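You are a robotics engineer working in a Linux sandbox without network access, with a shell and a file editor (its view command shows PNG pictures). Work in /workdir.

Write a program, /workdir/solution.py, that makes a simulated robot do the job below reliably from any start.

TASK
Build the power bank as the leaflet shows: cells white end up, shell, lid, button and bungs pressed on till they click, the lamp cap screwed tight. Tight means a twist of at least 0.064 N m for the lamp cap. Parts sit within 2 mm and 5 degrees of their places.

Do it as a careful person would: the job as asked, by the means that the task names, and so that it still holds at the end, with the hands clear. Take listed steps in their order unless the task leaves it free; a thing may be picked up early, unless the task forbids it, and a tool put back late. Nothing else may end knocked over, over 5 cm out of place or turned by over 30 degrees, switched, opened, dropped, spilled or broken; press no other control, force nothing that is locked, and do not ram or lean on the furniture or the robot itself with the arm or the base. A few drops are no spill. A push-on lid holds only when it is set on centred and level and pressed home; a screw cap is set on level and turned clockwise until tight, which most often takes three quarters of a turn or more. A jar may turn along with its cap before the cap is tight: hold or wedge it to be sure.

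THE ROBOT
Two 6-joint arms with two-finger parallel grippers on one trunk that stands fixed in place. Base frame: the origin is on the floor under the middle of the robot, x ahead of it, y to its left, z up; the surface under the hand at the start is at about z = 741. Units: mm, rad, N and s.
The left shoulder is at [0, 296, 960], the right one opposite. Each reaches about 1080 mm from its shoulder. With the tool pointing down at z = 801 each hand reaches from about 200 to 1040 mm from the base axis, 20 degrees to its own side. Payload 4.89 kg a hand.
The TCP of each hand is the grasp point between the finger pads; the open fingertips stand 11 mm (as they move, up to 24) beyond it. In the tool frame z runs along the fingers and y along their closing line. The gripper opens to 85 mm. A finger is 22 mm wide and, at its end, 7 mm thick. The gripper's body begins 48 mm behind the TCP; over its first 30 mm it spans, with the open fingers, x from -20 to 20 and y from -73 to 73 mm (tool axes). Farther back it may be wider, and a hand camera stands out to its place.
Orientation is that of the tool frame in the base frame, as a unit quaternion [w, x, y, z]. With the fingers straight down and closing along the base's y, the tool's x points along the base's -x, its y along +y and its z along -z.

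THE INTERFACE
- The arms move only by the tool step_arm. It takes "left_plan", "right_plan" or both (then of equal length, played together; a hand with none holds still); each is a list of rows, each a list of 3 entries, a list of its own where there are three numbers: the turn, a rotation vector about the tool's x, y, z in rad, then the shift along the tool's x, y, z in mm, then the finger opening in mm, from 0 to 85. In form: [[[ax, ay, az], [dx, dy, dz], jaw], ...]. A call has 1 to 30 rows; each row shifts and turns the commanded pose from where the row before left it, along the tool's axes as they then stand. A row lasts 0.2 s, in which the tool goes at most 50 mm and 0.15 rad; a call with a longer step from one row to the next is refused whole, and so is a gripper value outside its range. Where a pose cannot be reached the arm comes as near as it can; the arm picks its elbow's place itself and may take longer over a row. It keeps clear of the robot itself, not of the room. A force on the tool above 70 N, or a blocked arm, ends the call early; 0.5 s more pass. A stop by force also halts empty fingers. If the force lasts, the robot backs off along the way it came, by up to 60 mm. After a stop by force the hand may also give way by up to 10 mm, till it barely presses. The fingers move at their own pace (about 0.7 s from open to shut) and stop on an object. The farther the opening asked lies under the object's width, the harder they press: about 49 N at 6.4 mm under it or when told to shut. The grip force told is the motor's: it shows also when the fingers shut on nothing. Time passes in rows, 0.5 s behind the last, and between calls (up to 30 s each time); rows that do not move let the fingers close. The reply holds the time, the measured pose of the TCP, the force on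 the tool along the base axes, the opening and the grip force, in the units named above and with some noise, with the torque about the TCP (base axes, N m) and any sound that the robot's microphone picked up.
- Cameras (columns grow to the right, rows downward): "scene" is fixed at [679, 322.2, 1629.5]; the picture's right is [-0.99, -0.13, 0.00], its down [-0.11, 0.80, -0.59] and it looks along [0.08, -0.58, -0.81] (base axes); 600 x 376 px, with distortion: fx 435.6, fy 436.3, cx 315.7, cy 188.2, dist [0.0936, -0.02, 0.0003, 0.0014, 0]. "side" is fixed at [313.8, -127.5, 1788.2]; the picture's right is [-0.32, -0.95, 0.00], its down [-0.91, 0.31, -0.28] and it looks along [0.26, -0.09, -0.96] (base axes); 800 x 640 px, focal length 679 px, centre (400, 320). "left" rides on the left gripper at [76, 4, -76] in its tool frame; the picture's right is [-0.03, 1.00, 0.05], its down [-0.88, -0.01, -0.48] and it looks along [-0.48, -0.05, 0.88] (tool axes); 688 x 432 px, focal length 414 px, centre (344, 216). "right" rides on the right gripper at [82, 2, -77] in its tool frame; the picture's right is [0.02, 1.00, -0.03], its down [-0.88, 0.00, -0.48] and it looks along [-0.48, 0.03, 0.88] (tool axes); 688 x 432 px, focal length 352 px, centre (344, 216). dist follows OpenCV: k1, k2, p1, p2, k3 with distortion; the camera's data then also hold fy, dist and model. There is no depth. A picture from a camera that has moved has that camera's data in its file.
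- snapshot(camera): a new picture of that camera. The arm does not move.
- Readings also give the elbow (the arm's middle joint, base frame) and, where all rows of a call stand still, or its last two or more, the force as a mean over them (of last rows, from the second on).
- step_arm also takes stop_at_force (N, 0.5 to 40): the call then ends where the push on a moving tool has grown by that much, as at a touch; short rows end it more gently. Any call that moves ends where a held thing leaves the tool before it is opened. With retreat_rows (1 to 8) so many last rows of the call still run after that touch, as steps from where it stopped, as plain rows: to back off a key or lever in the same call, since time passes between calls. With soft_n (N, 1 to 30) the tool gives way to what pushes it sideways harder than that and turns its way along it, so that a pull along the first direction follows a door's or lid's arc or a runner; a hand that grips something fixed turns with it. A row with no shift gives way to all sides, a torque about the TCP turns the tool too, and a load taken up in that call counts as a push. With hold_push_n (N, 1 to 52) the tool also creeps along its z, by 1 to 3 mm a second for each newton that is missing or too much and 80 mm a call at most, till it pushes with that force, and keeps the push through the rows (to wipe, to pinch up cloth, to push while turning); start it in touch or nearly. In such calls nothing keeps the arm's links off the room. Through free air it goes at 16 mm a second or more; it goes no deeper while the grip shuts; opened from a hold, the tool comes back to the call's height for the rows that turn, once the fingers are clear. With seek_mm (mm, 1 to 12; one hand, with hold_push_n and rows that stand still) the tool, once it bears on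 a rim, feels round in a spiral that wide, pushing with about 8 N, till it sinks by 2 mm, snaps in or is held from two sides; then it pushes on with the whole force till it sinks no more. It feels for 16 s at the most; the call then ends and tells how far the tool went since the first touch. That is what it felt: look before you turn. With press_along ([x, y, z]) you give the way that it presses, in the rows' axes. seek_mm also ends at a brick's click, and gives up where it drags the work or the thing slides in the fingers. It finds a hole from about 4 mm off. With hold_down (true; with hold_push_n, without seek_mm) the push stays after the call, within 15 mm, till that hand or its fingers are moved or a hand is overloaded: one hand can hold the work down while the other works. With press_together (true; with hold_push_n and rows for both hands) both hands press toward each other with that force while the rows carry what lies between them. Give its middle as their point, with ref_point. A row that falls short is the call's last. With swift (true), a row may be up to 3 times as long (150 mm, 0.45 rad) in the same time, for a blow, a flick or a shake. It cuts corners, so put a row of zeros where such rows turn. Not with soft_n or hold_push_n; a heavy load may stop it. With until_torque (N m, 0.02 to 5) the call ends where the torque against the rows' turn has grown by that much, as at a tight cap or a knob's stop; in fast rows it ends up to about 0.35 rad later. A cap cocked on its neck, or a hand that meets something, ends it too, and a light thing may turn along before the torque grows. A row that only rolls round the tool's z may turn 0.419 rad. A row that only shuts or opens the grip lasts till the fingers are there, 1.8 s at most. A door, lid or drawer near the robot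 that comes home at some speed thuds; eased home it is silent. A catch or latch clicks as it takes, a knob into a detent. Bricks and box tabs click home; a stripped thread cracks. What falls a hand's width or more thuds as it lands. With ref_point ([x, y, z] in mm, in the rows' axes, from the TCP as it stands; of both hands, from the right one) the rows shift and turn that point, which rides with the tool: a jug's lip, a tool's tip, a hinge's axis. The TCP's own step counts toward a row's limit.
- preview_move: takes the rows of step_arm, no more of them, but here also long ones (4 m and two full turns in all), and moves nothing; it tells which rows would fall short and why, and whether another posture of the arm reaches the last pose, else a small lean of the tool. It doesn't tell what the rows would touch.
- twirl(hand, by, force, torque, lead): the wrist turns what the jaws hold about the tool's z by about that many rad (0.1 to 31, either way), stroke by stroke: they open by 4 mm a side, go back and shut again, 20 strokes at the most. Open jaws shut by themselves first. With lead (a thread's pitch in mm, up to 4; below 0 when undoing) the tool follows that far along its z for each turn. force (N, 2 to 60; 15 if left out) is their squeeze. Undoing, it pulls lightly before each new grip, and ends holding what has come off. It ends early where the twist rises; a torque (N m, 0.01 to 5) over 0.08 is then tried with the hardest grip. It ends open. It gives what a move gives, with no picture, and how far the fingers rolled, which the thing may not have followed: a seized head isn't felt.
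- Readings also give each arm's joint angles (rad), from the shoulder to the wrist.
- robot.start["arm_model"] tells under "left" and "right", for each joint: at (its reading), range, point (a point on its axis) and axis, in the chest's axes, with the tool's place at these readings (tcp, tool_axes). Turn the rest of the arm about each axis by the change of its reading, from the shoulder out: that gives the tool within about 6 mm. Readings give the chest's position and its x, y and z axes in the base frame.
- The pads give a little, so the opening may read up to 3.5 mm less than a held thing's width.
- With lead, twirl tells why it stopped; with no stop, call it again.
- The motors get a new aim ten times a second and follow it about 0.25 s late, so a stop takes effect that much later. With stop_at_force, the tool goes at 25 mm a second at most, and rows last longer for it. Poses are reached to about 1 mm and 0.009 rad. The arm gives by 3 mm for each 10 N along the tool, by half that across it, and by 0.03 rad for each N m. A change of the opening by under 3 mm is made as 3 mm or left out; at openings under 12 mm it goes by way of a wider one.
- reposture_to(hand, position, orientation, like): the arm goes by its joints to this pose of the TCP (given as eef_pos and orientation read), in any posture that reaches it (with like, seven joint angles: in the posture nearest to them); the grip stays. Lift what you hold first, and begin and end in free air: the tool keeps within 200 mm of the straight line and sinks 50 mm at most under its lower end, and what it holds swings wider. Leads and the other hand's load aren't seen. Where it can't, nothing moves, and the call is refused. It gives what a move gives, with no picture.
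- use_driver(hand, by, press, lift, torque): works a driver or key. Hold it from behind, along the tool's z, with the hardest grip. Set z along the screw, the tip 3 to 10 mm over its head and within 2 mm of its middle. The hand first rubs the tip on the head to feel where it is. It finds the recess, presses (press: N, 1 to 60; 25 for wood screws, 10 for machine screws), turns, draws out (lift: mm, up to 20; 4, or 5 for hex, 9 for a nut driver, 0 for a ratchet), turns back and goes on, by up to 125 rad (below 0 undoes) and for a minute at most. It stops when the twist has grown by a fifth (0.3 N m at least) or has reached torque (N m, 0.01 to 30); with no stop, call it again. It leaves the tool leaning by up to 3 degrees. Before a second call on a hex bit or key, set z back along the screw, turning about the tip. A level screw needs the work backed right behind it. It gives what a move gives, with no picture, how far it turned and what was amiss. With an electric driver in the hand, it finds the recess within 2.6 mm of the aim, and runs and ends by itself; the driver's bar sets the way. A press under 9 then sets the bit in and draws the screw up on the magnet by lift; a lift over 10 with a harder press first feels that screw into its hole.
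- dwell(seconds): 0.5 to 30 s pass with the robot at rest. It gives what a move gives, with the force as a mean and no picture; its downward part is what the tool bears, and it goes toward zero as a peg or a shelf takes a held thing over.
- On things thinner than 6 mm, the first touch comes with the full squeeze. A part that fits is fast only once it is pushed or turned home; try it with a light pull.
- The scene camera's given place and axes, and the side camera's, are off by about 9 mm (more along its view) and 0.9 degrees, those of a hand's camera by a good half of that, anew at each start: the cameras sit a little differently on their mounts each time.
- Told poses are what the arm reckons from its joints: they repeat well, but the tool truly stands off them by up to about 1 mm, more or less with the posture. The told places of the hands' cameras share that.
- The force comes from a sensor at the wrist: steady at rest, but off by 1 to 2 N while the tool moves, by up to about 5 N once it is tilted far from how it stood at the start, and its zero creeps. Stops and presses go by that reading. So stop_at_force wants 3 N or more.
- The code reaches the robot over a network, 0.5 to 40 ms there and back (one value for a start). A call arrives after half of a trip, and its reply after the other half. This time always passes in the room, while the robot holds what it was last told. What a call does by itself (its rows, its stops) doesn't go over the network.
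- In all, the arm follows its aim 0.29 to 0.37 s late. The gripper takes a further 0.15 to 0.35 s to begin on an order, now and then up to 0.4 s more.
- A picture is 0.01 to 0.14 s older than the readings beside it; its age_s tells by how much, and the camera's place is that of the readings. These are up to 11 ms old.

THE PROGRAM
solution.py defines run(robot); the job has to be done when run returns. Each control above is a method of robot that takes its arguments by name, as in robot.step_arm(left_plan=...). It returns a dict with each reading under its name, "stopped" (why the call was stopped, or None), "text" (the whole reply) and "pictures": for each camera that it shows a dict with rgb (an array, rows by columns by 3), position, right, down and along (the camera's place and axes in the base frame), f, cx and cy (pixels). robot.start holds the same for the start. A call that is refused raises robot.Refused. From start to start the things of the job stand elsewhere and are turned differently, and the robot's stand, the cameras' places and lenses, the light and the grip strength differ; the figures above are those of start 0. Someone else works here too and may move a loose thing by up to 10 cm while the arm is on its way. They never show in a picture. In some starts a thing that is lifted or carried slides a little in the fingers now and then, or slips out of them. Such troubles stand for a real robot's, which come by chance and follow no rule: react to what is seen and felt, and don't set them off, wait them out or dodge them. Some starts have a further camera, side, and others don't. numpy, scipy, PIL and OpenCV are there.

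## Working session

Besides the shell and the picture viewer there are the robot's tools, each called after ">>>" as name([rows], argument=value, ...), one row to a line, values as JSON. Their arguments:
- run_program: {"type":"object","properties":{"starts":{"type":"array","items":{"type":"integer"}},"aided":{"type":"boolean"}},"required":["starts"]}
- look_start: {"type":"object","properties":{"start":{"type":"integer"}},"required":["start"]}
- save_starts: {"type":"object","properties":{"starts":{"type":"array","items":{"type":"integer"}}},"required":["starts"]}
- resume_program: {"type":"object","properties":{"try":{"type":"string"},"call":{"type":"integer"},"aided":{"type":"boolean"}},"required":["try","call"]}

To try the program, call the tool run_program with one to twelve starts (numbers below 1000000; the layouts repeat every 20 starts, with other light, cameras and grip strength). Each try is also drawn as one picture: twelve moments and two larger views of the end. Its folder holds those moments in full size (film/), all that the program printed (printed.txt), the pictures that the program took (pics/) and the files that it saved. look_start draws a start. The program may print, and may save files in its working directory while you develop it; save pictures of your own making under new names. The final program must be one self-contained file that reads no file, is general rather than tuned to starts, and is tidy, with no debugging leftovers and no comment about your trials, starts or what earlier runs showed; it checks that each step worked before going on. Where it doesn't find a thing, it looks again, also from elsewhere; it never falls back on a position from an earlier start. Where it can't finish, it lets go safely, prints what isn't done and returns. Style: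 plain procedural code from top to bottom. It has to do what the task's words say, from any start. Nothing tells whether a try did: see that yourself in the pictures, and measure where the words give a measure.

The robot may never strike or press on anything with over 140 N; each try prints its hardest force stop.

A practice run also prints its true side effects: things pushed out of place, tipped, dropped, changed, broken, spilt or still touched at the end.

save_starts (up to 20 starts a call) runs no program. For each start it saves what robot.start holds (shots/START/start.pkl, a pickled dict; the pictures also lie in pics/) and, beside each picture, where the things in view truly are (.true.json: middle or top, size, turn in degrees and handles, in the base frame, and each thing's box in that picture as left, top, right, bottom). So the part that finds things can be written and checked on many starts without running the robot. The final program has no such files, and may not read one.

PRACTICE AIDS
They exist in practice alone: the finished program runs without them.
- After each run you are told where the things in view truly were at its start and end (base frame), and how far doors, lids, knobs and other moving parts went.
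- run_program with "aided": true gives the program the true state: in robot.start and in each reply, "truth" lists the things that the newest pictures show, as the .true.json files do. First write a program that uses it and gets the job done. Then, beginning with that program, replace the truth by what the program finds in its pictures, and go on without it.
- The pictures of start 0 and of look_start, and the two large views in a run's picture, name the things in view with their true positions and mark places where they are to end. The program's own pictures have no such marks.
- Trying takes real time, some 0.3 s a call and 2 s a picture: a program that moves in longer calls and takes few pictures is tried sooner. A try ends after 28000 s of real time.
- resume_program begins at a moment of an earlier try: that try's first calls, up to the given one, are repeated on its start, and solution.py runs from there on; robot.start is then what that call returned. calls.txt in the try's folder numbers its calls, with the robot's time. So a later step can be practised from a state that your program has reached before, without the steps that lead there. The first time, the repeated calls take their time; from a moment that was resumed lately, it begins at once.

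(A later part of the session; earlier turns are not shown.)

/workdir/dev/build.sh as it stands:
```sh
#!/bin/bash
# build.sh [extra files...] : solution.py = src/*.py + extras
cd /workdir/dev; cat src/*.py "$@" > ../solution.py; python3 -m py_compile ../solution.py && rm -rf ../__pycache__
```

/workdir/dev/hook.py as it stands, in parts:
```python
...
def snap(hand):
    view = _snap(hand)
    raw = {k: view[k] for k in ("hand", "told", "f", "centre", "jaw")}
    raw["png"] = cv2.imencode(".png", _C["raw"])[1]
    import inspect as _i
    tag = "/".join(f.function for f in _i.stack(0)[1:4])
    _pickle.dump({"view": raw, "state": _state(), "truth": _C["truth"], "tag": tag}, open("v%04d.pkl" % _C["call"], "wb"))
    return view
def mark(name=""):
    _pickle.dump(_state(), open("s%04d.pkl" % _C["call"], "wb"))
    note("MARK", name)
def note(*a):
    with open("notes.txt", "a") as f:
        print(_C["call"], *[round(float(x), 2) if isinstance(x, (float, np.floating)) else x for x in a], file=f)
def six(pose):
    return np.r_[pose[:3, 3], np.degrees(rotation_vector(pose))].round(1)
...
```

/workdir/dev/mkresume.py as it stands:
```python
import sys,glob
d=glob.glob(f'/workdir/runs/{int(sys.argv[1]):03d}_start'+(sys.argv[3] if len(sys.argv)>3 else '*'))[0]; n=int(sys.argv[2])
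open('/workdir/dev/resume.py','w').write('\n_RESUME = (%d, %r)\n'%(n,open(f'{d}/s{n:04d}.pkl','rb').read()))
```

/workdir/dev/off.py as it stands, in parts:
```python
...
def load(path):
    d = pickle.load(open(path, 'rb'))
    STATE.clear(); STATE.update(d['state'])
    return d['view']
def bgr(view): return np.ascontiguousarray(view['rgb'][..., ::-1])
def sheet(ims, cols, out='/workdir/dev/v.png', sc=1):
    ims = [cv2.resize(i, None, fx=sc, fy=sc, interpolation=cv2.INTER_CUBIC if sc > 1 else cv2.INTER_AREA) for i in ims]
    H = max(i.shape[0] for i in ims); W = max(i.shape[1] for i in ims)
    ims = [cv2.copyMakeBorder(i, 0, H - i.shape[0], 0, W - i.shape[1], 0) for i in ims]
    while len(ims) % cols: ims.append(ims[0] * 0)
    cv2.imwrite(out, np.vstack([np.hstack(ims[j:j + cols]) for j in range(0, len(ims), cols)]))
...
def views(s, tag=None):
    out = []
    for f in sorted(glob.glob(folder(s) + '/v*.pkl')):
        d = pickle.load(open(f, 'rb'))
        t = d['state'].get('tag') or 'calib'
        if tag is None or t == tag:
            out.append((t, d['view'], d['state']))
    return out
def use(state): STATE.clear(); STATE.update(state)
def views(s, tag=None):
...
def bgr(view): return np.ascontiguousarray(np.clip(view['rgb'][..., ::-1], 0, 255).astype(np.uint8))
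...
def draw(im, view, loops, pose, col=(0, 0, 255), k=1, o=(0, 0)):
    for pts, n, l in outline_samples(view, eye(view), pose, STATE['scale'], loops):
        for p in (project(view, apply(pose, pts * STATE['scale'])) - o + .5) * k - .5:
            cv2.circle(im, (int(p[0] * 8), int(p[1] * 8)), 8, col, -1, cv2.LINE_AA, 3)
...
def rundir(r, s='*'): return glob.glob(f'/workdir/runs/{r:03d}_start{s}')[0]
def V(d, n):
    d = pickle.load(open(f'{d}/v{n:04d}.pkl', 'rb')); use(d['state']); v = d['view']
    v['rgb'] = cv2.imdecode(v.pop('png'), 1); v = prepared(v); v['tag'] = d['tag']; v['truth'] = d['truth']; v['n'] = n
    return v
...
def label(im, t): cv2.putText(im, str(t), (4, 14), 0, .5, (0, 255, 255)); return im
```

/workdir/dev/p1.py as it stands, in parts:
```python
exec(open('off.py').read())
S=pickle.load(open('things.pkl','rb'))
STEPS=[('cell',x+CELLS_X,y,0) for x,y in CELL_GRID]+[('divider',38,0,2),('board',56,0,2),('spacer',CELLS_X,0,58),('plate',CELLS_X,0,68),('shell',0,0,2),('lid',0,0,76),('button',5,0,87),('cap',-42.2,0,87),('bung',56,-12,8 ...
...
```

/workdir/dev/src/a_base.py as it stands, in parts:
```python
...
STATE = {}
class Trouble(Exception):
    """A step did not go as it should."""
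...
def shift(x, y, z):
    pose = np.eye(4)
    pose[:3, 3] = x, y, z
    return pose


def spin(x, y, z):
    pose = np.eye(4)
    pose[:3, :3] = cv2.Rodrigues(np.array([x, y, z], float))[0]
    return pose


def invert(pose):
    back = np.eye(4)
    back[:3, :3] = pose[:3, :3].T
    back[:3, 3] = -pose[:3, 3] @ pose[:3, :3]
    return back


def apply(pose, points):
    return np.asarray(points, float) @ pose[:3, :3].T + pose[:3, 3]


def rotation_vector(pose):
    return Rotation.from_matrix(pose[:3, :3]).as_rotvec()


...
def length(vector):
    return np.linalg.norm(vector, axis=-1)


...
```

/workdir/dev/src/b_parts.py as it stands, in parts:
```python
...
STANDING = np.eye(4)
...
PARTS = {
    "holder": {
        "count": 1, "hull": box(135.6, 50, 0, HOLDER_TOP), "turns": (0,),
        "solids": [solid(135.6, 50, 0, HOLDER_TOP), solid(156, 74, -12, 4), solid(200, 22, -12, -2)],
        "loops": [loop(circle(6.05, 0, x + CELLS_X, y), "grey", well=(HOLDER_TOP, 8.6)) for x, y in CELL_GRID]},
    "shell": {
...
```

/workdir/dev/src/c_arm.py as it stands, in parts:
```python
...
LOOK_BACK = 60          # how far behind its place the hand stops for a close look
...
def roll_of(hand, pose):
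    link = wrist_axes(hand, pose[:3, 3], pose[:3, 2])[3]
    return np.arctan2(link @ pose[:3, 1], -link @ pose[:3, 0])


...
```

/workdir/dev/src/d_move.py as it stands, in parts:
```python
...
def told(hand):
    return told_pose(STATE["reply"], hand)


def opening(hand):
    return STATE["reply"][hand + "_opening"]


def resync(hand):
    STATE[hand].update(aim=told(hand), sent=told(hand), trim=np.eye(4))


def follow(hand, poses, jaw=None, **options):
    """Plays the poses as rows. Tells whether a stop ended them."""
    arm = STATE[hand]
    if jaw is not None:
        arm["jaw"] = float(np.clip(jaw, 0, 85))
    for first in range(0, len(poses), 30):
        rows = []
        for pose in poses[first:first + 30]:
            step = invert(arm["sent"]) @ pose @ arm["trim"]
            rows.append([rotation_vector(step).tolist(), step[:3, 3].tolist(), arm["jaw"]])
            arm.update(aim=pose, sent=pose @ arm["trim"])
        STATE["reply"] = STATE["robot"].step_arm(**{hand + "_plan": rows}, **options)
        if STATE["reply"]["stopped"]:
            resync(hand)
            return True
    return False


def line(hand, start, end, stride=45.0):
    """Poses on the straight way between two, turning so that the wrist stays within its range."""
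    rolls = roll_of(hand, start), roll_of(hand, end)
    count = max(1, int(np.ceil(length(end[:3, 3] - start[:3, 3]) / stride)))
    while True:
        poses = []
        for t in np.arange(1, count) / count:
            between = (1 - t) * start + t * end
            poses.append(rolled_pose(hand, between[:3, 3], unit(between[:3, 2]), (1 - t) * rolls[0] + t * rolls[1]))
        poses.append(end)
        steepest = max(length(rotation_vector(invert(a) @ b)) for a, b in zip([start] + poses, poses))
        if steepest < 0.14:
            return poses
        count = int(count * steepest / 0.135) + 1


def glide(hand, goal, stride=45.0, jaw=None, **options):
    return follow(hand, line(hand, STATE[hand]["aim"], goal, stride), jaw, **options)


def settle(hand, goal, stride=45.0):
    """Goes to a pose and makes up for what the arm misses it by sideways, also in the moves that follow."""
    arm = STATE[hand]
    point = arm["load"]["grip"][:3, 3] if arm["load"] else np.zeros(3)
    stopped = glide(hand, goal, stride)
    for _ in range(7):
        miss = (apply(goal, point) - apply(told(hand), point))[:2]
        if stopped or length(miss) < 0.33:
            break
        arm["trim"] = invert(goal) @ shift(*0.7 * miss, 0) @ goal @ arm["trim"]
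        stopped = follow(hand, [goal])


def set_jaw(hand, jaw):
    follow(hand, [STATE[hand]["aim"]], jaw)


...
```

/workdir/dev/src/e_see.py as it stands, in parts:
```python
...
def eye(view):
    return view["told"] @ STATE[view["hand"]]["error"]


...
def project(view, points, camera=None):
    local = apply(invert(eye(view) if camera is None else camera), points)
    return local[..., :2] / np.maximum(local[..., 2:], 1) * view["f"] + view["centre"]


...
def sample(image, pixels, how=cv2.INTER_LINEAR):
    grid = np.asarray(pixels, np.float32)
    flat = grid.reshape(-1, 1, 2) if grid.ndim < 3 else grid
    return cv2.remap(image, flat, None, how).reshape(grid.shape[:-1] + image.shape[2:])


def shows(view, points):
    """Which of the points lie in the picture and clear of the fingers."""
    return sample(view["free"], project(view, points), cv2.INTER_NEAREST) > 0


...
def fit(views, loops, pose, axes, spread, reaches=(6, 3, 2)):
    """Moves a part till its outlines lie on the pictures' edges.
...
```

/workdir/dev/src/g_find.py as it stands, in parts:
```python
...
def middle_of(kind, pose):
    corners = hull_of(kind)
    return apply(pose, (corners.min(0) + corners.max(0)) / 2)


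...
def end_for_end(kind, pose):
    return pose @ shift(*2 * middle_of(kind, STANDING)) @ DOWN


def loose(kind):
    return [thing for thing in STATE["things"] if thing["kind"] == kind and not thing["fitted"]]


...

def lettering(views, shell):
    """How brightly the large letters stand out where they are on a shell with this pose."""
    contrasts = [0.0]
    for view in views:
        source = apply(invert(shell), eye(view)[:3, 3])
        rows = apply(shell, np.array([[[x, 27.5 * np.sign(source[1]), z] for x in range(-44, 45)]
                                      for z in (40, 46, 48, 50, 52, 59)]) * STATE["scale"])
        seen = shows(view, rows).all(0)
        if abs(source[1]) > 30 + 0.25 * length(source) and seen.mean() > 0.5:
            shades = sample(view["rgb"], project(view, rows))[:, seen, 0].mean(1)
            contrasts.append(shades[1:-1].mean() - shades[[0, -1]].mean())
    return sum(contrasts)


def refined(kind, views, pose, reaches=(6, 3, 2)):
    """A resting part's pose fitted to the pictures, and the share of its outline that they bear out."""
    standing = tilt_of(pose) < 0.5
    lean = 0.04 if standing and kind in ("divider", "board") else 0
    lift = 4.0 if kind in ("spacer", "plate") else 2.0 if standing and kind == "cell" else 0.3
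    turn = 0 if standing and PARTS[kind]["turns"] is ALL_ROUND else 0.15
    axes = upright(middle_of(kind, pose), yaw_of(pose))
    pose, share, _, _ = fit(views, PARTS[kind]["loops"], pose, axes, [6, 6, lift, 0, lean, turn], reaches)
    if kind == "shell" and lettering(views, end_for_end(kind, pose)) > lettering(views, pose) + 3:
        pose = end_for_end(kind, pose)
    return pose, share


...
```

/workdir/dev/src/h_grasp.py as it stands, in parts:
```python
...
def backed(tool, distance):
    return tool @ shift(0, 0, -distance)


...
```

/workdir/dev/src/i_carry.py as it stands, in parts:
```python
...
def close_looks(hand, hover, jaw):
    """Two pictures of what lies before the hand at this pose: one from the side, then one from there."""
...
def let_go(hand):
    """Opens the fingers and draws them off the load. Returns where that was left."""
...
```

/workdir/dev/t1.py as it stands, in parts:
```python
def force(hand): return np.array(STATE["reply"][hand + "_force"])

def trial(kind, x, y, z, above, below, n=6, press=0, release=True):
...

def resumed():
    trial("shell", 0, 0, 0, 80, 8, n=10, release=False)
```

>>> resume_program(try="017_start21", call=373)

```text
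start 21: the program did not end by itself; ended at 676 s after 35 calls; force stops 0; side effects: none; picture: runs/018_start21/film.png
truly, at the start (base frame, mm): purple cell middle [625.0, 54.0, 781.0], turned -103.0 degrees; purple cell middle [854.0, -33.0, 781.0], turned -28.0 degrees; purple cell middle [734.0, -16.0, 785.0], turned -18.0 degrees; purple cell middle [778.0, -26.0, 785.0], turned -121.0 degrees; purple cell middle [724.0, -59.0, 785.0], turned 6.0 degrees; purple cell middle [768.0, -69.0, 785.0], turned -63.0 degrees; purple cell middle [638.0, -153.0, 781.0], turned -92.0 degrees; purple cell middle [710.0, -167.0, 781.0], turned 79.0 degrees; fibre divider middle [892.0, -131.0, 784.0], turned -106.0 degrees; charging board middle [879.0, -176.0, 790.0], turned -106.0 degrees; cell spacer middle [942.0, -21.0, 754.0], turned 114.0 degrees; contact plate middle [842.0, -282.0, 762.0], turned -98.0 degrees; case shell middle [834.0, -431.0, 775.0], turned -88.0 degrees; case lid middle [747.0, -608.0, 755.0], turned 67.0 degrees; lamp cap middle [648.0, -389.0, 754.0], turned 43.0 degrees; button cap middle [503.0, -506.0, 751.0], turned -89.0 degrees
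truly, at the end (base frame, mm): purple cell middle [744.0, -251.0, 794.0], turned -68.0 degrees; purple cell middle [777.0, -229.0, 794.0], turned -53.0 degrees; purple cell middle [739.0, -278.0, 794.0], turned 17.0 degrees; purple cell middle [763.0, -310.0, 794.0], turned 169.0 degrees; purple cell middle [768.0, -283.0, 794.0], turned -64.0 degrees; purple cell middle [735.0, -305.0, 794.0], turned -29.0 degrees; purple cell middle [749.0, -225.0, 794.0], turned -101.0 degrees; purple cell middle [772.0, -256.0, 794.0], turned 9.0 degrees; fibre divider middle [746.0, -326.0, 792.0], turned -100.0 degrees; charging board middle [742.0, -345.0, 798.0], turned -100.0 degrees; cell spacer middle [756.0, -267.0, 829.0], turned 80.0 degrees; contact plate middle [756.0, -268.0, 837.0], turned -100.0 degrees; case shell middle [530.0, -172.0, 789.0], turned 120.0 degrees; case lid middle [747.0, -608.0, 755.0], turned 67.0 degrees; lamp cap middle [648.0, -389.0, 754.0], turned 43.0 degrees; button cap middle [503.0, -506.0, 751.0], turned -89.0 degrees
```

```bash
cd /workdir/runs/018_start21; cat notes.txt; ls v*
```

```text
375 free [   0.2   -75.   -240.      0.22 -100.   -240.      0.25  -50.   -240.  ]
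379 shell right -0.7 0 cost 7.41 share 0.92 [ 0.5 -1.2  0.7  0.  -0.4  0. ] z 29.05
387 grip -0.16 [0.8, -0.3, 0.0]
392 in hand 0.98 [-0.6 -0.3  0.  -0.1  0.7 -0. ] [ 0.24 -0.24 -0.6 ] free 0.98 [ 0.27 -0.23 -0.68]
403 set down [-0.4 -0.8 -0.8  0.  -0.2  0.2]
407 shell right 0 0 cost 0.91 share 0.68 [ -1.   -0.3  86.3  -0.5 180.    0. ] z 86.26
v0375.pkl
v0377.pkl
v0379.pkl
v0388.pkl
v0392.pkl
v0405.pkl
v0407.pkl
```

```bash
cd /workdir/dev; tail -3 ../runs/018_start21/log.txt | cut -c1-200; cat ../runs/018_start21/printed.txt | tail -5; cat > q.py <<'E'
exec(open('off.py').read())
d=rundir(18); ims=[]
for n in (377,379,388,392,405,407):
    v=V(d,n); im=bgr(v)
    if loose('shell'):
        p=loose('shell')[0]['pose']; draw(im,v,PARTS['shell']['loops'],p); print(n,lettering([v],p),lettering([v],end_for_end('shell',p)))
    ims.append(label(im,n))
sheet(ims,3,sc=.66)
E
python3 q.py
```

```text
404 step_ r  671.2 [527.7, -172.0, 892.2] F [0.4, 0.5, 0.1] M [-0.07, 0.03, 0.01] o 85.1 0.0 
406 step_ r  674.9 [528.6, -171.9, 889.9] F [0.3, 0.9, 0.4] M [-0.12, 0.02, 0.0] o 85.1 0.1 
408 step_ r  676.1 [528.6, -171.9, 890.0] F [0.6, 0.8, 0.2] M [-0.1, 0.05, 0.0] o 72.0 0.1 
377 87.41217 44.80717
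379 63.417828 29.1949
388 0.0 31.015495
405 0.0 20.715904
407 0.0 0.0
```

View /workdir/dev/v.png

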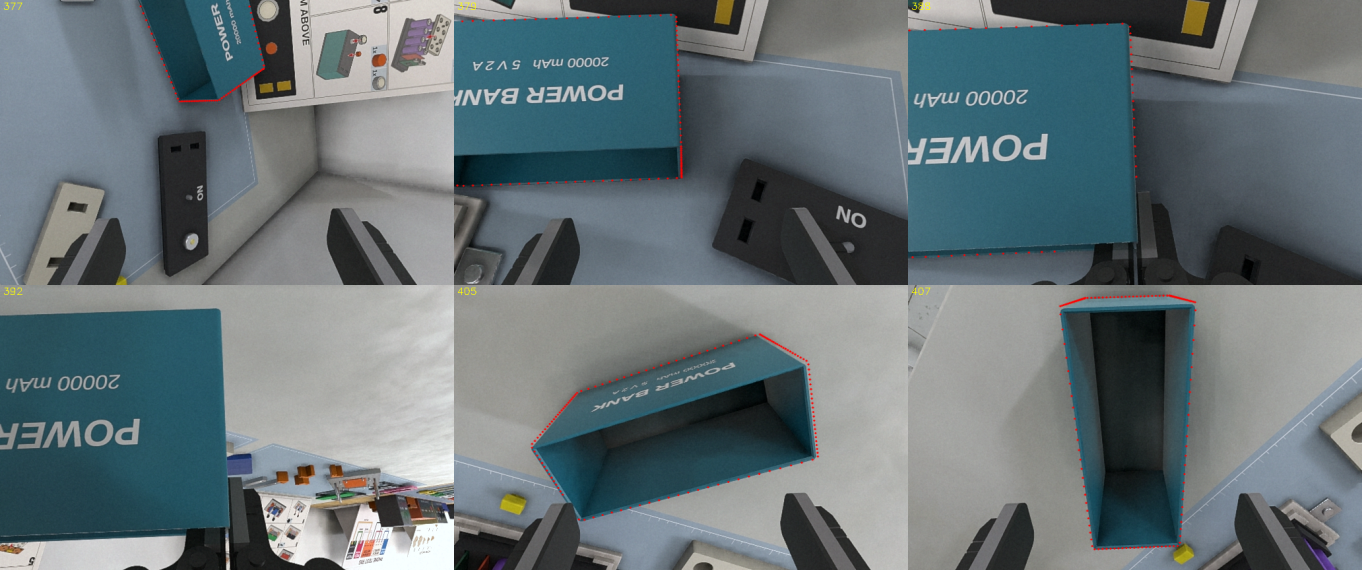

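```bash
cd /workdir/dev; python3 - <<'E'
p='src/g_find.py'; t=open(p).read()
old=t[t.index('def lettering('):t.index('def refined(')]
t=t.replace(old,'''def upside_down(views, shell):
    """Whether the shell's large letters, which belong above the small ones, show below them."""
    rows = np.array([[[x, 27.5, side * z] for x in range(-44, 45)] for side in (1, -1) for z in (6, 8, 10, 12, 19)])
    middle, evidence = shell @ shift(*middle_of("shell", STANDING)), 0.0
    for view in views:
        source = apply(invert(middle), eye(view)[:3, 3])
        points = apply(middle, rows * [1, np.sign(source[1]), 1] * STATE["scale"])
        seen = shows(view, points).all(0)
        if abs(source[1]) > 30 + 0.35 * length(source) and seen.mean() > 0.5:
            shades = sample(view["rgb"], project(view, points))[:, seen, 0].mean(1).reshape(2, 5)
            above, below = shades[:, :4].mean(1) - shades[:, 4]
            evidence += below - above
    return evidence > 5


''')
t=t.replace('lettering(views, end_for_end(kind, pose)) > lettering(views, pose) + 3','upside_down(views, pose)')
open(p,'w').write(t)
p='src/d_move.py'; t=open(p).read()
t=t.replace('''    while True:
        poses = []''','''    while count < 200:
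        poses = []''').replace('''/ 0.135) + 1
''','''/ 0.135) + 1
    raise Trouble(f"the {hand} wrist cannot turn that way")
''')
open(p,'w').write(t)
E
cat > q.py <<'E'
exec(open('off.py').read())
S=pickle.load(open('things.pkl','rb'))
import inspect
src=open('src/g_find.py').read(); exec(src[src.index('def upside_down'):src.index('def refined')].replace('evidence > 5','round(evidence)'))
for s in range(20,40):
    Vs=views(s,('survey','case shell')); use(S[s])
    if loose('shell'): print(s,[upside_down([v],loose('shell')[0]['pose']) for t,v,st in Vs if v['hand']=='right'],end='; ')
E
python3 q.py; ./build.sh t1.py hook.py resume.py
```

```text
20 [0, -51, -29, -32, -39]; 21 [0, 0, -32, -38, -42]; 22 [0, 0, 0, -46, -49]; 23 [0, 42, 44, 36, 29]; 24 [0, -55, 0, 0, -50]; 25 [0, 37, 47, 0, 27]; 26 [0, 34, 42, 52, 28]; 27 [-48, -48, 0, 0, 0]; 28 [0, 0, 41, 0, 0]; 29 [0, -53, 0, 0, 0]; 30 [0, 0, 34, 0, -4]; 32 [0, 0, 48, 0, 28]; 34 [0, 0, -46, 0, -42]; 36 [0, 0, 44, 0, 0]; 37 [0, 0, -40, -42, 0]; 38 [0, 0, 45, 38, 0]; 39 [0, 0, 33, 0, 0]; 
```

>>> resume_program(try="017_start21", call=373)

```text
start 21: the program ran to its end; ended at 719 s after 62 calls; force stops 0; side effects: bank shell is still touched; picture: runs/019_start21/film.png
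truly, at the start (base frame, mm): purple cell middle [625.0, 54.0, 781.0], turned -103.0 degrees; purple cell middle [854.0, -33.0, 781.0], turned -28.0 degrees; purple cell middle [734.0, -16.0, 785.0], turned -18.0 degrees; purple cell middle [778.0, -26.0, 785.0], turned -121.0 degrees; purple cell middle [724.0, -59.0, 785.0], turned 6.0 degrees; purple cell middle [768.0, -69.0, 785.0], turned -63.0 degrees; purple cell middle [638.0, -153.0, 781.0], turned -92.0 degrees; purple cell middle [710.0, -167.0, 781.0], turned 79.0 degrees; fibre divider middle [892.0, -131.0, 784.0], turned -106.0 degrees; charging board middle [879.0, -176.0, 790.0], turned -106.0 degrees; cell spacer middle [942.0, -21.0, 754.0], turned 114.0 degrees; contact plate middle [842.0, -282.0, 762.0], turned -98.0 degrees; case shell middle [834.0, -431.0, 775.0], turned -88.0 degrees; case lid middle [747.0, -608.0, 755.0], turned 67.0 degrees; lamp cap middle [648.0, -389.0, 754.0], turned 43.0 degrees; button cap middle [503.0, -506.0, 751.0], turned -89.0 degrees
truly, at the end (base frame, mm): purple cell middle [744.0, -251.0, 794.0], turned -68.0 degrees; purple cell middle [763.0, -310.0, 794.0], turned 169.0 degrees; purple cell middle [735.0, -305.0, 794.0], turned -29.0 degrees; purple cell middle [749.0, -225.0, 794.0], turned -101.0 degrees; fibre divider middle [746.0, -326.0, 792.0], turned -100.0 degrees; charging board middle [743.0, -345.0, 798.0], turned -100.0 degrees; cell spacer middle [756.0, -267.0, 829.0], turned 80.0 degrees; contact plate middle [756.0, -268.0, 837.0], turned -100.0 degrees; case shell middle [753.0, -286.0, 803.0], turned -100.0 degrees; case lid middle [747.0, -608.0, 755.0], turned 67.0 degrees; lamp cap middle [648.0, -389.0, 754.0], turned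 43.0 degrees; button cap middle [503.0, -506.0, 751.0], turned -89.0 degrees; port bung middle [644.0, -628.0, 753.0], turned 71.0 degrees; port bung middle [665.0, -304.0, 753.0], turned -16.0 degrees; case bottom middle [753.0, -286.0, 762.0], turned -100.0 degrees; plate rest middle [842.0, -282.0, 751.0], turned -90.0 degrees
```

```bash
cd /workdir/runs/019_start21; tail -n +5 notes.txt; ls v*; tail -2 log.txt
```

```text
403 set down [ 0.1 -0.2 -0.9 -0.1  0.1  0.1]
407 shell right 0 0 cost 0.91 share 0.7 [ 0.   0.4 -0.3  0.   0.   0.2] z -0.25
418 grip 0.09 [-0.2, -0.1, 2.8]
422 in hand 0.64 [-0.4 -0.1  0.  -0.1  0.3  0.1] [0.13 0.   0.  ] free 0.7 [0.19 0.06 0.79]
430 hover miss [ 0.6 -0.9  2.  -0.2 -0.2  0.2]
434 down True [-0.1 -0.5 -0.7 -0.1 -0.1  0.2] z 0.67 [1.  0.4 2.1]
435 MARK down shell
v0375.pkl
v0377.pkl
v0379.pkl
v0391.pkl
v0395.pkl
v0405.pkl
v0407.pkl
v0419.pkl
v0422.pkl
v0431.pkl
v0435.pkl
433 step_ r {'stop_at_force': 10} 713.5 [753.6, -286.3, 860.6] F [0.4, 0.4, -0.2] M [-0.05, 0.01, 0.01] o 59.6 48.5 
434 step_ r {'stop_at_force': 10} 718.9 [753.3, -285.9, 843.1] F [1.0, 0.4, 2.1] M [-0.09, 0.07, 0.01] o 59.6 48.4 stopped in row 24 (right hand): the force on the tool changed by as much as was asked; the commanded pose now lies on the row's line, as far along as the tool got
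```

```bash
cd /workdir/dev; python3 - <<'E'
p='src/d_move.py'; t=open(p).read()
old=t[t.index('def resync('):t.index('def follow(')]
t=t.replace(old,'''def resync(hand):
    """Takes the pose that the arm was stopped at as the one it is told to keep."""
    arm, pose = STATE[hand], told(hand)
    if length(rotation_vector(invert(pose) @ arm["aim"])) < 0.012:
        pose[:3, :3] = arm["aim"][:3, :3]
    arm.update(aim=pose, sent=pose, trim=np.eye(4))


''')
t=t.replace('''        miss = (apply(goal, point) - apply(told(hand), point))[:2]
        if stopped or length(miss) < 0.33:
            break
        arm["trim"] = invert(goal) @ shift(*0.7 * miss, 0)''','''        miss = apply(goal, point) - apply(told(hand), point)
        if stopped or length(miss[:2]) < 0.33 and abs(miss[2]) < 0.8:
            break
        arm["trim"] = invert(goal) @ shift(*0.7 * miss)''').replace("misses it by sideways,","misses it by,")
open(p,'w').write(t)
t=open('t1.py').read()
t=t[:t.index('def resumed')]+'''def push(hand, forces=(15, 25, 35, 45, 52)):
    H, s = STATE["things"][0]["pose"], STATE["scale"]
    for n in forces:
        follow(hand, [STATE[hand]["aim"]] * 6, hold_push_n=n)
        resync(hand)
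        note("push", n, six(invert(H) @ told(hand) @ STATE[hand]["load"]["grip"]) / [s, s, s, 1, 1, 1], force(hand), {k: v for k, v in STATE["reply"].items() if not k.startswith(("left", "right", "chest", "pic", "text"))})
        if "click" in STATE["reply"]["text"]: break

def finish(hand):
    H, s = STATE["things"][0]["pose"], STATE["scale"]
    kind = STATE[hand]["load"]["kind"]; put = told(hand)
    snap(hand)
    goal = let_go(hand)
    views = close_looks(hand, backed(put, LOOK_BACK + 30), 85)
    pose, share, _, _ = fit(views, PARTS[kind]["loops"], goal, goal, [3, 3, 3, .05, .05, .05])
    note("placed", share, six(invert(H) @ pose) / [s, s, s, 1, 1, 1])
    STATE["things"].append({"kind": kind, "pose": goal, "fitted": True})
    mark(kind)

def resumed():
    push("right"); finish("right")
    hand = trial("lid", 0, 0, 73, 11, 8, n=8, release=False)
    push(hand); finish(hand)
'''
open('t1.py','w').write(t)
E
python3 mkresume.py 19 435; ./build.sh t1.py hook.py resume.py
```

```text
(no output)
```

>>> resume_program(try="019_start21", call=435)

```text
start 21: the program ran to its end; ended at 796 s after 50 calls; force stops 0; side effects: none; picture: runs/020_start21/film.png
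truly, at the start (base frame, mm): purple cell middle [625.0, 54.0, 781.0], turned -103.0 degrees; purple cell middle [854.0, -33.0, 781.0], turned -28.0 degrees; purple cell middle [734.0, -16.0, 785.0], turned -18.0 degrees; purple cell middle [778.0, -26.0, 785.0], turned -121.0 degrees; purple cell middle [724.0, -59.0, 785.0], turned 6.0 degrees; purple cell middle [768.0, -69.0, 785.0], turned -63.0 degrees; purple cell middle [638.0, -153.0, 781.0], turned -92.0 degrees; purple cell middle [710.0, -167.0, 781.0], turned 79.0 degrees; fibre divider middle [892.0, -131.0, 784.0], turned -106.0 degrees; charging board middle [879.0, -176.0, 790.0], turned -106.0 degrees; cell spacer middle [942.0, -21.0, 754.0], turned 114.0 degrees; contact plate middle [842.0, -282.0, 762.0], turned -98.0 degrees; case shell middle [834.0, -431.0, 775.0], turned -88.0 degrees; case lid middle [747.0, -608.0, 755.0], turned 67.0 degrees; lamp cap middle [648.0, -389.0, 754.0], turned 43.0 degrees; button cap middle [503.0, -506.0, 751.0], turned -89.0 degrees
truly, at the end (base frame, mm): purple cell middle [744.0, -251.0, 794.0], turned -68.0 degrees; purple cell middle [750.0, -225.0, 794.0], turned -101.0 degrees; cell spacer middle [756.0, -267.0, 829.0], turned 80.0 degrees; contact plate middle [756.0, -268.0, 837.0], turned -100.0 degrees; case shell middle [753.0, -286.0, 802.0], turned -100.0 degrees; case lid middle [753.0, -286.0, 848.0], turned -100.0 degrees; lamp cap middle [648.0, -389.0, 754.0], turned 43.0 degrees; button cap middle [503.0, -506.0, 751.0], turned -89.0 degrees; port bung middle [644.0, -628.0, 753.0], turned 71.0 degrees; port bung middle [665.0, -304.0, 753.0], turned -16.0 degrees; case bottom middle [753.0, -286.0, 762.0], turned -100.0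 degrees; plate rest middle [842.0, -282.0, 751.0], turned -90.0 degrees; board stand middle [885.0, -154.0, 754.0], turned -106.0 degrees; leaflet middle [1023.0, -383.0, 876.0], turned -102.0 degrees; cell stand middle [751.0, -43.0, 754.0], turned -103.0 degrees; plug stand middle [639.0, -555.0, 750.0], turned -137.0 degrees
```

```bash
cd /workdir/runs/020_start21; cat notes.txt; ls v* | tr '\n' ' '; grep hold_push log.txt | cut -c1-420 | head -4
```

```text
436 push 15 [ -0.28   0.46   0.46  -0.     0.3  179.8 ] [-2.3  0.3 15.5] {'stopped': None, 'time_s': 720.7}
437 push 25 [ -0.18   0.18  -0.28  -0.1    0.2  179.8 ] [-4.7 -0.2 23.6] {'stopped': None, 'time_s': 722.5, 'heard': 'snap'}
438 push 35 [ -0.28   0.37  -0.28  -0.1    0.2  179.8 ] [-7.3 -0.5 33.7] {'stopped': None, 'time_s': 724.2}
439 push 45 [ -0.37   0.28  -0.37  -0.     0.3  179.8 ] [-10.   -0.9  44. ] {'stopped': None, 'time_s': 726.0}
440 push 52 [ -0.74   0.92  -1.29   0.3   -0.1  179.8 ] [-9.1 -0.8 50. ] {'stopped': None, 'time_s': 727.8}
448 placed 0.71 [ -0.28   0.65  -0.37   0.2    0.2  180.  ]
448 MARK shell
452 lid right 0.25 0 cost 4.32 share 0.86 [-0.1 -0.2  0.5  0.   0.   0.1] z 0.24
457 grip -0.46 [0.5, 1.1, 1.1]
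461 in hand 0.71 [ 0.5  0.1  0.  -0.  -0.8  0. ] [ 0.09  0.13 -0.06] free 0.81 [-0.03 -0.09  1.24]
469 hover miss [-0.6  0.1 -0.2  0.   0.3 -0.4]
471 down True [ 0.4  0.  -2.6  0.1 -0.  -0.3] z 75.43 [0.1 0.2 1.7]
472 MARK down lid
473 push 15 [-0.83  0.65 74.95  0.2   0.1   0.2 ] [ 0.1 -2.  13.2] {'stopped': None, 'time_s': 775.6}
474 push 25 [-0.28  0.46 74.21 -0.1   0.    0.3 ] [-5.2 -4.7 23.1] {'stopped': None, 'time_s': 777.3, 'heard': 'snap'}
475 push 35 [-0.28  0.55 74.21 -0.1  -0.1   0.3 ] [-7.7 -6.7 33.1] {'stopped': None, 'time_s': 779.1}
476 push 45 [-0.28  0.74 74.02  0.1  -0.1   0.1 ] [-10.7 -11.3  43.5] {'stopped': None, 'time_s': 780.9}
477 push 52 [-0.74  0.74 71.99  0.3  -0.1   0.2 ] [-11.1 -13.   47.6] {'stopped': None, 'time_s': 782.7}
485 placed 0.89 [-0.18  0.55 73.93 -0.3   0.    0.1 ]
485 MARK lid
v0441.pkl v0446.pkl v0448.pkl v0450.pkl v0452.pkl v0458.pkl v0461.pkl v0470.pkl v0472.pkl v0478.pkl v0483.pkl v0485.pkl 436 step_ r {'hold_push_n': 15} 720.7 [753.6, -285.8, 842.9] F [-2.3, 0.3, 15.5] M [-0.14, 0.22, 0.06] o 59.6 48.4 
437 step_ r {'hold_push_n': 25} 722.5 [753.2, -285.7, 842.1] F [-4.7, -0.2, 23.6] M [-0.14, 0.26, 0.04] o 59.6 48.8 heard: snap
438 step_ r {'hold_push_n': 35} 724.2 [753.4, -285.6, 842.1] F [-7.3, -0.5, 33.7] M [-0.14, 0.39, 0.09] o 59.6 49.2 
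439 step_ r {'hold_push_n': 45} 726.0 [753.4, -285.6, 842.0] F [-10.0, -0.9, 44.0] M [-0.13, 0.52, 0.08] o 59.6 49.2 
```

```bash
cd /workdir/dev; python3 - <<'E'
t=open('t1.py').read()
t=t.replace('if "click" in STATE["reply"]["text"]: break','if STATE["reply"].get("heard"): break')
t=t[:t.index('def resumed')]+'''def resumed():
    hand = trial("button", 5, 0, 85.5, 9, 4, n=4, release=False)
    push(hand, (6, 10, 15, 25, 35)); finish(hand)
    hand = trial("cap", -42.2, 0, 85.5, 10, 4, n=3, release=False)
    H, s = STATE["things"][0]["pose"], STATE["scale"]
    total = 0
    for k in range(60):
        if abs(roll_of(hand, STATE[hand]["aim"] @ spin(0, 0, .3))) > 2.6:
            a = STATE[hand]["aim"]; set_jaw(hand, 40); glide(hand, a @ spin(0, 0, -np.pi * 4 / 3)); set_jaw(hand, 26); note("regrip")
        st = follow(hand, [STATE[hand]["aim"] @ spin(0, 0, .03 * i) for i in range(1, 11)], hold_push_n=3, until_torque=0.05)
        resync(hand)
        P = invert(H) @ told(hand) @ STATE[hand]["load"]["grip"]
        note("turn", roll_of(hand, told(hand)), P[:3, 3] / s, force(hand), STATE["reply"][hand + "_moment"], STATE["reply"].get("heard"), STATE["reply"]["stopped"])
        if st: break
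    mark("turned")
    snap(hand)
'''
open('t1.py','w').write(t)
E
python3 mkresume.py 20 485; ./build.sh t1.py hook.py resume.py
```

```text
(no output)
```

>>> resume_program(try="020_start21", call=485)

```text
start 21: the program ran to its end; ended at 1062 s after 133 calls; force stops 0; side effects: bank lid is still touched; bank lens is still touched; picture: runs/021_start21/film.png
truly, at the start (base frame, mm): purple cell middle [625.0, 54.0, 781.0], turned -103.0 degrees; purple cell middle [854.0, -33.0, 781.0], turned -28.0 degrees; purple cell middle [734.0, -16.0, 785.0], turned -18.0 degrees; purple cell middle [778.0, -26.0, 785.0], turned -121.0 degrees; purple cell middle [724.0, -59.0, 785.0], turned 6.0 degrees; purple cell middle [768.0, -69.0, 785.0], turned -63.0 degrees; purple cell middle [638.0, -153.0, 781.0], turned -92.0 degrees; purple cell middle [710.0, -167.0, 781.0], turned 79.0 degrees; fibre divider middle [892.0, -131.0, 784.0], turned -106.0 degrees; charging board middle [879.0, -176.0, 790.0], turned -106.0 degrees; cell spacer middle [942.0, -21.0, 754.0], turned 114.0 degrees; contact plate middle [842.0, -282.0, 762.0], turned -98.0 degrees; case shell middle [834.0, -431.0, 775.0], turned -88.0 degrees; case lid middle [747.0, -608.0, 755.0], turned 67.0 degrees; lamp cap middle [648.0, -389.0, 754.0], turned 43.0 degrees; button cap middle [503.0, -506.0, 751.0], turned -89.0 degrees
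truly, at the end (base frame, mm): cell spacer middle [756.0, -267.0, 829.0], turned 80.0 degrees; contact plate middle [756.0, -267.0, 837.0], turned -100.0 degrees; case shell middle [753.0, -286.0, 802.0], turned -100.0 degrees; case lid middle [753.0, -286.0, 848.0], turned -100.0 degrees; lamp cap middle [761.0, -241.0, 861.0], turned -119.0 degrees; button cap middle [752.0, -291.0, 857.0], turned -56.0 degrees; port bung middle [644.0, -628.0, 753.0], turned 71.0 degrees; port bung middle [665.0, -304.0, 753.0], turned -16.0 degrees; case bottom middle [753.0, -286.0, 762.0], turned -100.0 degrees; plate rest middle [842.0, -282.0, 751.0], turned -90.0 degrees; board stand middle [885.0, -154.0, 754.0], turned -106.0 degrees; cell stand middle [751.0, -43.0, 754.0], turned -103.0 degrees; leaflet middle [1023.0, -383.0, 876.0], turned -102.0 degrees; plug stand middle [639.0, -555.0, 750.0], turned -137.0 degrees; star knob middle [914.0, 86.0, 755.0], turned -114.0 degrees; pressure plate middle [823.0, 117.0, 750.0], turned 36.0 degrees
```

```bash
cd /workdir/runs/021_start21; cut -c1-250 notes.txt; ls v* | tr '\n' ' '; grep heard log.txt | cut -c1-300
```

```text
489 button right 0 0 cost 0.94 share 0.95 [-0.2  0.4  0.2  0.   0.  -0. ] z -0.02
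500 grip 0.53 [1.0, 0.4, 0.6]
504 in hand 0.83 [ 0.1 -0.1  0.  -0.   0.2 -0. ] [ 0.21 -0.05 -0.  ] free 1.0 [ 1.2  -0.07 -1.18]
508 hover miss [ 0.3 -0.1  0.1 -0.2 -0.1 -0.2]
510 down True [ 0.  -0.3 -1.9 -0.2 -0.1 -0.2] z 87.29 [0.4 0.2 1.8]
511 MARK down button
512 push 6 [  5.08   0.46  87.15   0.3    0.1  105.2 ] [0.  0.2 7.1] {'stopped': None, 'time_s': 830.3}
513 push 10 [  5.08   0.28  87.15   0.5   -0.1  105.2 ] [1.  0.1 9. ] {'stopped': None, 'time_s': 832.1}
514 push 15 [  4.9    0.28  86.04   0.3    0.1  105.2 ] [-2.4 -0.1 15.6] {'stopped': None, 'time_s': 833.9, 'heard': 'snap'}
522 placed 0.87 [  4.62  -0.18  86.5   -2.     5.4  105.2 ]
522 MARK button
526 cap right 0 0 cost 0.77 share 1.0 [ 0.3 -0.3 -0.1  0.   0.   0. ] z -0.23
533 grip 0.24 [0.7, 0.1, 1.0]
537 in hand 0.0 [ 1.9  0.   0.   0.  -3.4  0. ] [ 0.41  0.   -0.02] free 0.0 [ 0.41  0.   -0.02]
545 hover miss [ 0.3  0.2 -0.3 -0.   0.3  0.1]
547 down True [-0.6 -0.  -4.3 -0.1  0.3  0.1] z 89.5 [ 1.9 -0.4  0.8]
548 MARK down cap
549 turn 0.27 [-42.24   0.44  89.41] [0.5 0.1 3.2] [-0.06, 0.02, 0.01] None None
550 turn 0.56 [-42.29   0.45  89.41] [ 0.8 -0.3  3.4] [0.01, 0.11, 0.02] None None
551 turn 0.87 [-42.27   0.5   89.32] [ 0.3 -0.2  3.4] [-0.02, 0.02, 0.02] None None
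552 turn 1.17 [-42.27   0.47  89.32] [0.7 0.  2.8] [-0.03, 0.07, 0.03] None None
553 turn 1.47 [-42.27   0.59  89.22] [ 0.6 -0.6  3.6] [0.04, -0.11, 0.0] None None
554 turn 1.77 [-42.27   0.58  89.22] [ 0.6 -0.5  3. ] [0.0, -0.14, 0.02] None None
555 turn 2.07 [-42.31   0.5   89.13] [ 0.7 -0.3  3.3] [-0.03, -0.15, 0.02] None None
556 turn 2.37 [-42.2    0.4   89.13] [ 0.2 -0.2  3.8] [-0.05, -0.13, 0.02] None None
560 regrip
561 turn -1.52 [-42.65   0.16  88.02] [0.1 0.5 3.1] [-0.11, 0.04, 0.02] None None
562 turn -1.22 [-42.63   0.33  87.93] [0.1 0.  3.2] [-0.07, 0.01, 0.02] None None
563 turn -0.92 [-42.61   0.44  87.93] [ 0.3 -0.2  3. ] [0.0, 0.02, 0.02] None None
564 turn -0.62 [-42.57   0.32  87.84] [2.1 0.1 3.1] [-0.03, 0.01, 0.01] None None
565 turn -0.32 [-42.48   0.51  87.75] [ 0.9 -0.1  3. ] [-0.03, 0.09, 0.01] None None
566 turn -0.02 [-42.36   0.55  87.75] [0.6 0.3 3. ] [-0.07, 0.06, 0.01] None None
567 turn 0.28 [-42.25   0.55  87.65] [ 0.3 -0.1  2.8] [-0.02, 0.01, 0.02] None None
568 turn 0.58 [-42.13   0.49  87.65] [1.2 0.1 3.4] [-0.07, 0.1, 0.02] None None
569 turn 0.88 [-42.01   0.38  87.56] [0.9 0.3 1.3] [-0.07, 0.04, 0.02] None None
570 turn 1.18 [-41.84   0.45  87.56] [ 0.  -0.1  3.2] [-0.01, -0.11, 0.02] None None
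571 turn 1.48 [-41.77   0.39  87.56] [0.8 0.1 0.5] [-0.04, -0.17, 0.0] None None
572 turn 1.78 [-41.75   0.45  87.47] [0.1 0.1 3.3] [-0.06, -0.18, 0.02] None None
573 turn 2.08 [-41.76   0.33  87.47] [0.5 0.2 0.3] [-0.06, -0.17, 0.02] None None
574 turn 2.38 [-41.77   0.1   87.38] [0.4 0.1 3. ] [-0.04, 0.02, 0.02] None None
578 regrip
579 turn -1.5 [-42.55   0.15  86.08] [0.4 0.  3. ] [-0.03, 0.05, 0.02] None None
580 turn -1.2 [-42.6    0.15  85.99] [ 0.9 -0.7  3.1] [0.08, 0.12, 0.0] None None
581 turn -0.9 [-42.57   0.33  85.99] [ 0.5 -0.2  3. ] [-0.01, 0.03, 0.02] None None
582 turn -0.61 [-42.56   0.37  85.9 ] [ 0.3 -0.3  2.9] [0.01, 0.0, 0.03] None None
583 turn -0.3 [-42.48   0.51  85.9 ] [ 1.1 -0.3  2.5] [-0.01, 0.11, 0.02] None None
584 turn -0.01 [-42.37   0.56  85.81] [ 0.3 -0.4  3. ] [0.03, -0.02, 0.02] None None
585 turn 0.29 [-42.25   0.55  85.81] [ 0.3 -0.4  3.1] [0.0, 0.01, 0.02] None None
586 turn 0.59 [-42.11   0.4   85.9 ] [0.4 0.2 3.3] [-0.05, 0.02, 0.01] None None
587 turn 0.9 [-42.04   0.4   85.9 ] [ 0.8 -0.3  3. ] [0.0, 0.07, 0.04] None None
588 turn 1.19 [-41.96   0.36  85.8 ] [0.1 0.  3.2] [-0.04, 0.01, 0.02] None None
589 turn 1.5 [-41.84   0.29  85.8 ] [-0.2  0.3  2.8] [-0.09, -0.06, 0.02] None None
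590 turn 1.8 [-41.79   0.38  85.71] [ 0.2 -0.2  3.3] [-0.03, -0.15, 0.02] None None
591 turn 2.09 [-41.79   0.31  85.62] [ 0.  -0.3  2.8] [-0.02, -0.19, 0.02] None None
592 turn 2.4 [-41.83   0.05  85.62] [ 0.7 -0.1  3.1] [0.0, 0.08, 0.02] None None
596 regrip
597 turn -1.49 [-42.4    0.19  84.6 ] [-0.2  0.1  3. ] [-0.05, -0.03, 0.03] None None
598 turn -1.19 [-42.42   0.32  84.51] [0.3 0.4 3.6] [-0.1, 0.06, 0.03] None None
599 turn -0.89 [-42.32   0.3   84.51] [0.6 0.2 3.5] [-0.06, -0.02, 0.02] None None
600 turn -0.59 [-42.29   0.39  84.42] [0.5 0.3 3. ] [-0.07, 0.04, 0.01] None None
601 turn -0.29 [-42.27   0.4   84.42] [0.3 0.4 3.1] [-0.08, 0.0, 0.02] None None
602 turn 0.01 [-42.2    0.4   84.42] [1.  0.3 0.9] [-0.06, 0.06, 0.02] None None
603 turn 0.31 [-42.12   0.41  84.33] [ 0.4 -0.1  3.1] [-0.01, 0.03, 0.02] None None
604 turn 0.61 [-42.1    0.4   84.23] [0.4 0.2 3.4] [-0.07, 0.03, 0.02] None None
605 turn 0.91 [-41.98   0.39  84.23] [0.9 0.3 3.3] [-0.06, 0.09, 0.04] None None
606 turn 1.21 [-42.     0.29  84.14] [0.6 0.3 2.9] [-0.05, 0.05, 0.03] None None
607 turn 1.51 [-41.92   0.28  84.14] [ 0.7 -0.1  3.2] [-0.01, 0.08, 0.02] None None
608 turn 1.81 [-41.93   0.12  84.05] [ 0.7 -0.2  3.5] [-0.02, 0.07, 0.03] None None
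609 turn 2.11 [-41.94   0.09  84.05] [0.6 0.4 3. ] [-0.07, 0.04, 0.03] None None
610 turn 2.41 [-41.96   0.06  83.96] [0.9 0.4 3. ] [-0.09, 0.11, 0.02] None None
614 regrip
615 turn -1.48 [-42.66   0.17  83.87] [0.8 0.3 2.8] [-0.07, 0.05, 0.05] None None
616 turn -1.18 [-42.56   0.36  83.86] [0.7 0.3 2.6] [-0.07, 0.03, 0.05] None None
617 turn -1.07 [-42.56   0.37  83.86] [1.2 0.  0.8] [-0.01, 0.06, -0.03] None stopped in row 5 (right hand): the torque grew by the amount asked; the commanded pose is now the measured one
617 MARK turned
v0487.pkl v0489.pkl v0501.pkl v0504.pkl v0509.pkl v0511.pkl v0515.pkl v0520.pkl v0522.pkl v0524.pkl v0526.pkl v0534.pkl v0537.pkl v0546.pkl v0548.pkl v0618.pkl 514 step_ r {'hold_push_n': 15} 833.9 [752.2, -291.4, 878.1] F [-2.4, -0.1, 15.6] M [-0.03, 0.16, 0.01] o 16.0 48.6 heard: snap
```

```bash
cd /workdir/dev; python3 - <<'E'
t=open('t1.py').read()
t=t[:t.index('def resumed')]+'''def resumed():
    hand = "right"
    H, s = STATE["things"][0]["pose"], STATE["scale"]
    for k in range(8):
        STATE["reply"] = STATE["robot"].twirl(hand=hand, by=6.0, force=20, torque=0.1, lead=1.0)
        resync(hand)
        P = invert(H) @ told(hand) @ STATE[hand]["load"]["grip"]
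        note("turn", roll_of(hand, told(hand)), P[:3, 3] / s, force(hand), opening(hand), {k: v for k, v in STATE["reply"].items() if not k.startswith(("left", "right", "chest", "pic", "text"))})
        snap(hand)
        if STATE["reply"]["stopped"] or "tight" in STATE["reply"]["text"] or "twist" in STATE["reply"]["text"]: break
    mark("turned")
'''
open('t1.py','w').write(t)
E
python3 mkresume.py 21 548; ./build.sh t1.py hook.py resume.py
```

```text
(no output)
```

>>> resume_program(try="021_start21", call=548)

```text
start 21: the program ran to its end; ended at 992 s after 8 calls; force stops 0; side effects: none; picture: runs/022_start21/film.png
truly, at the start (base frame, mm): purple cell middle [625.0, 54.0, 781.0], turned -103.0 degrees; purple cell middle [854.0, -33.0, 781.0], turned -28.0 degrees; purple cell middle [734.0, -16.0, 785.0], turned -18.0 degrees; purple cell middle [778.0, -26.0, 785.0], turned -121.0 degrees; purple cell middle [724.0, -59.0, 785.0], turned 6.0 degrees; purple cell middle [768.0, -69.0, 785.0], turned -63.0 degrees; purple cell middle [638.0, -153.0, 781.0], turned -92.0 degrees; purple cell middle [710.0, -167.0, 781.0], turned 79.0 degrees; fibre divider middle [892.0, -131.0, 784.0], turned -106.0 degrees; charging board middle [879.0, -176.0, 790.0], turned -106.0 degrees; cell spacer middle [942.0, -21.0, 754.0], turned 114.0 degrees; contact plate middle [842.0, -282.0, 762.0], turned -98.0 degrees; case shell middle [834.0, -431.0, 775.0], turned -88.0 degrees; case lid middle [747.0, -608.0, 755.0], turned 67.0 degrees; lamp cap middle [648.0, -389.0, 754.0], turned 43.0 degrees; button cap middle [503.0, -506.0, 751.0], turned -89.0 degrees
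truly, at the end (base frame, mm): case shell middle [753.0, -286.0, 802.0], turned -100.0 degrees; case lid middle [753.0, -286.0, 848.0], turned -100.0 degrees; lamp cap middle [761.0, -241.0, 860.0], turned -150.0 degrees; button cap middle [752.0, -291.0, 857.0], turned -56.0 degrees; port bung middle [644.0, -628.0, 753.0], turned 71.0 degrees; port bung middle [665.0, -304.0, 753.0], turned -16.0 degrees; case bottom middle [753.0, -286.0, 762.0], turned -100.0 degrees; plate rest middle [842.0, -282.0, 751.0], turned -90.0 degrees; board stand middle [885.0, -154.0, 754.0], turned -106.0 degrees; cell stand middle [751.0, -43.0, 754.0], turned -103.0 degrees; leaflet middle [1023.0, -383.0, 876.0], turned -102.0 degrees; plug stand middle [639.0, -555.0, 750.0], turned -137.0 degrees; star knob middle [914.0, 86.0, 755.0], turned -114.0 degrees; pressure plate middle [823.0, 117.0, 750.0], turned 36.0 degrees; star knob middle [1003.0, 98.0, 755.0], turned -135.0 degrees
```

```bash
cd /workdir/runs/022_start21; cut -c1-350 notes.txt; ls v* | tr '\n' ' '; cut -c1-400 log.txt | sed -n '1p;$p'
```

```text
549 turn -0.31 [-42.13  -0.14  88.58] [0.7 0.1 0.4] 45.1 {'stopped': None, 'time_s': 905.3, 'fingers rolled': 6.004, 'strokes': 4}
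551 turn 2.55 [-41.25   0.69  88.12] [0.6 0.6 0.5] 45.1 {'stopped': None, 'time_s': 925.9, 'fingers rolled': 6.004, 'strokes': 3}
553 turn 2.27 [-40.89   0.75  87.28] [0.5 0.2 0.2] 44.8 {'stopped': None, 'time_s': 954.8, 'fingers rolled': 6.004, 'strokes': 3}
555 turn -0.37 [-41.45   0.16  87.01] [0.5 0.1 0.5] 44.8 {'stopped': 'the twist at the wrist rose to the torque asked for', 'time_s': 992.0, 'fingers rolled': 4.294, 'strokes': 4}
556 MARK turned
v0550.pkl v0552.pkl v0554.pkl v0556.pkl 549 twirl r {'hand': 'right', 'by': 6.0, 'force': 20, 'torque': 0.1, 'lead': 1.0} 905.3 [760.5, -241.2, 880.3] F [0.7, 0.1, 0.4] M [-0.04, 0.05, 0.01] o 45.1 0.0 fingers rolled: 6.004 | strokes: 4
555 twirl r {'hand': 'right', 'by': 6.0, 'force': 20, 'torque': 0.1, 'lead': 1.0} 992.0 [760.6, -242.0, 878.6] F [0.5, 0.1, 0.5] M [-0.02, 0.03, 0.02] o 44.8 0.0 fingers rolled: 4.294 | strokes: 4 | stopped: the twist at the wrist rose to the torque asked for
```

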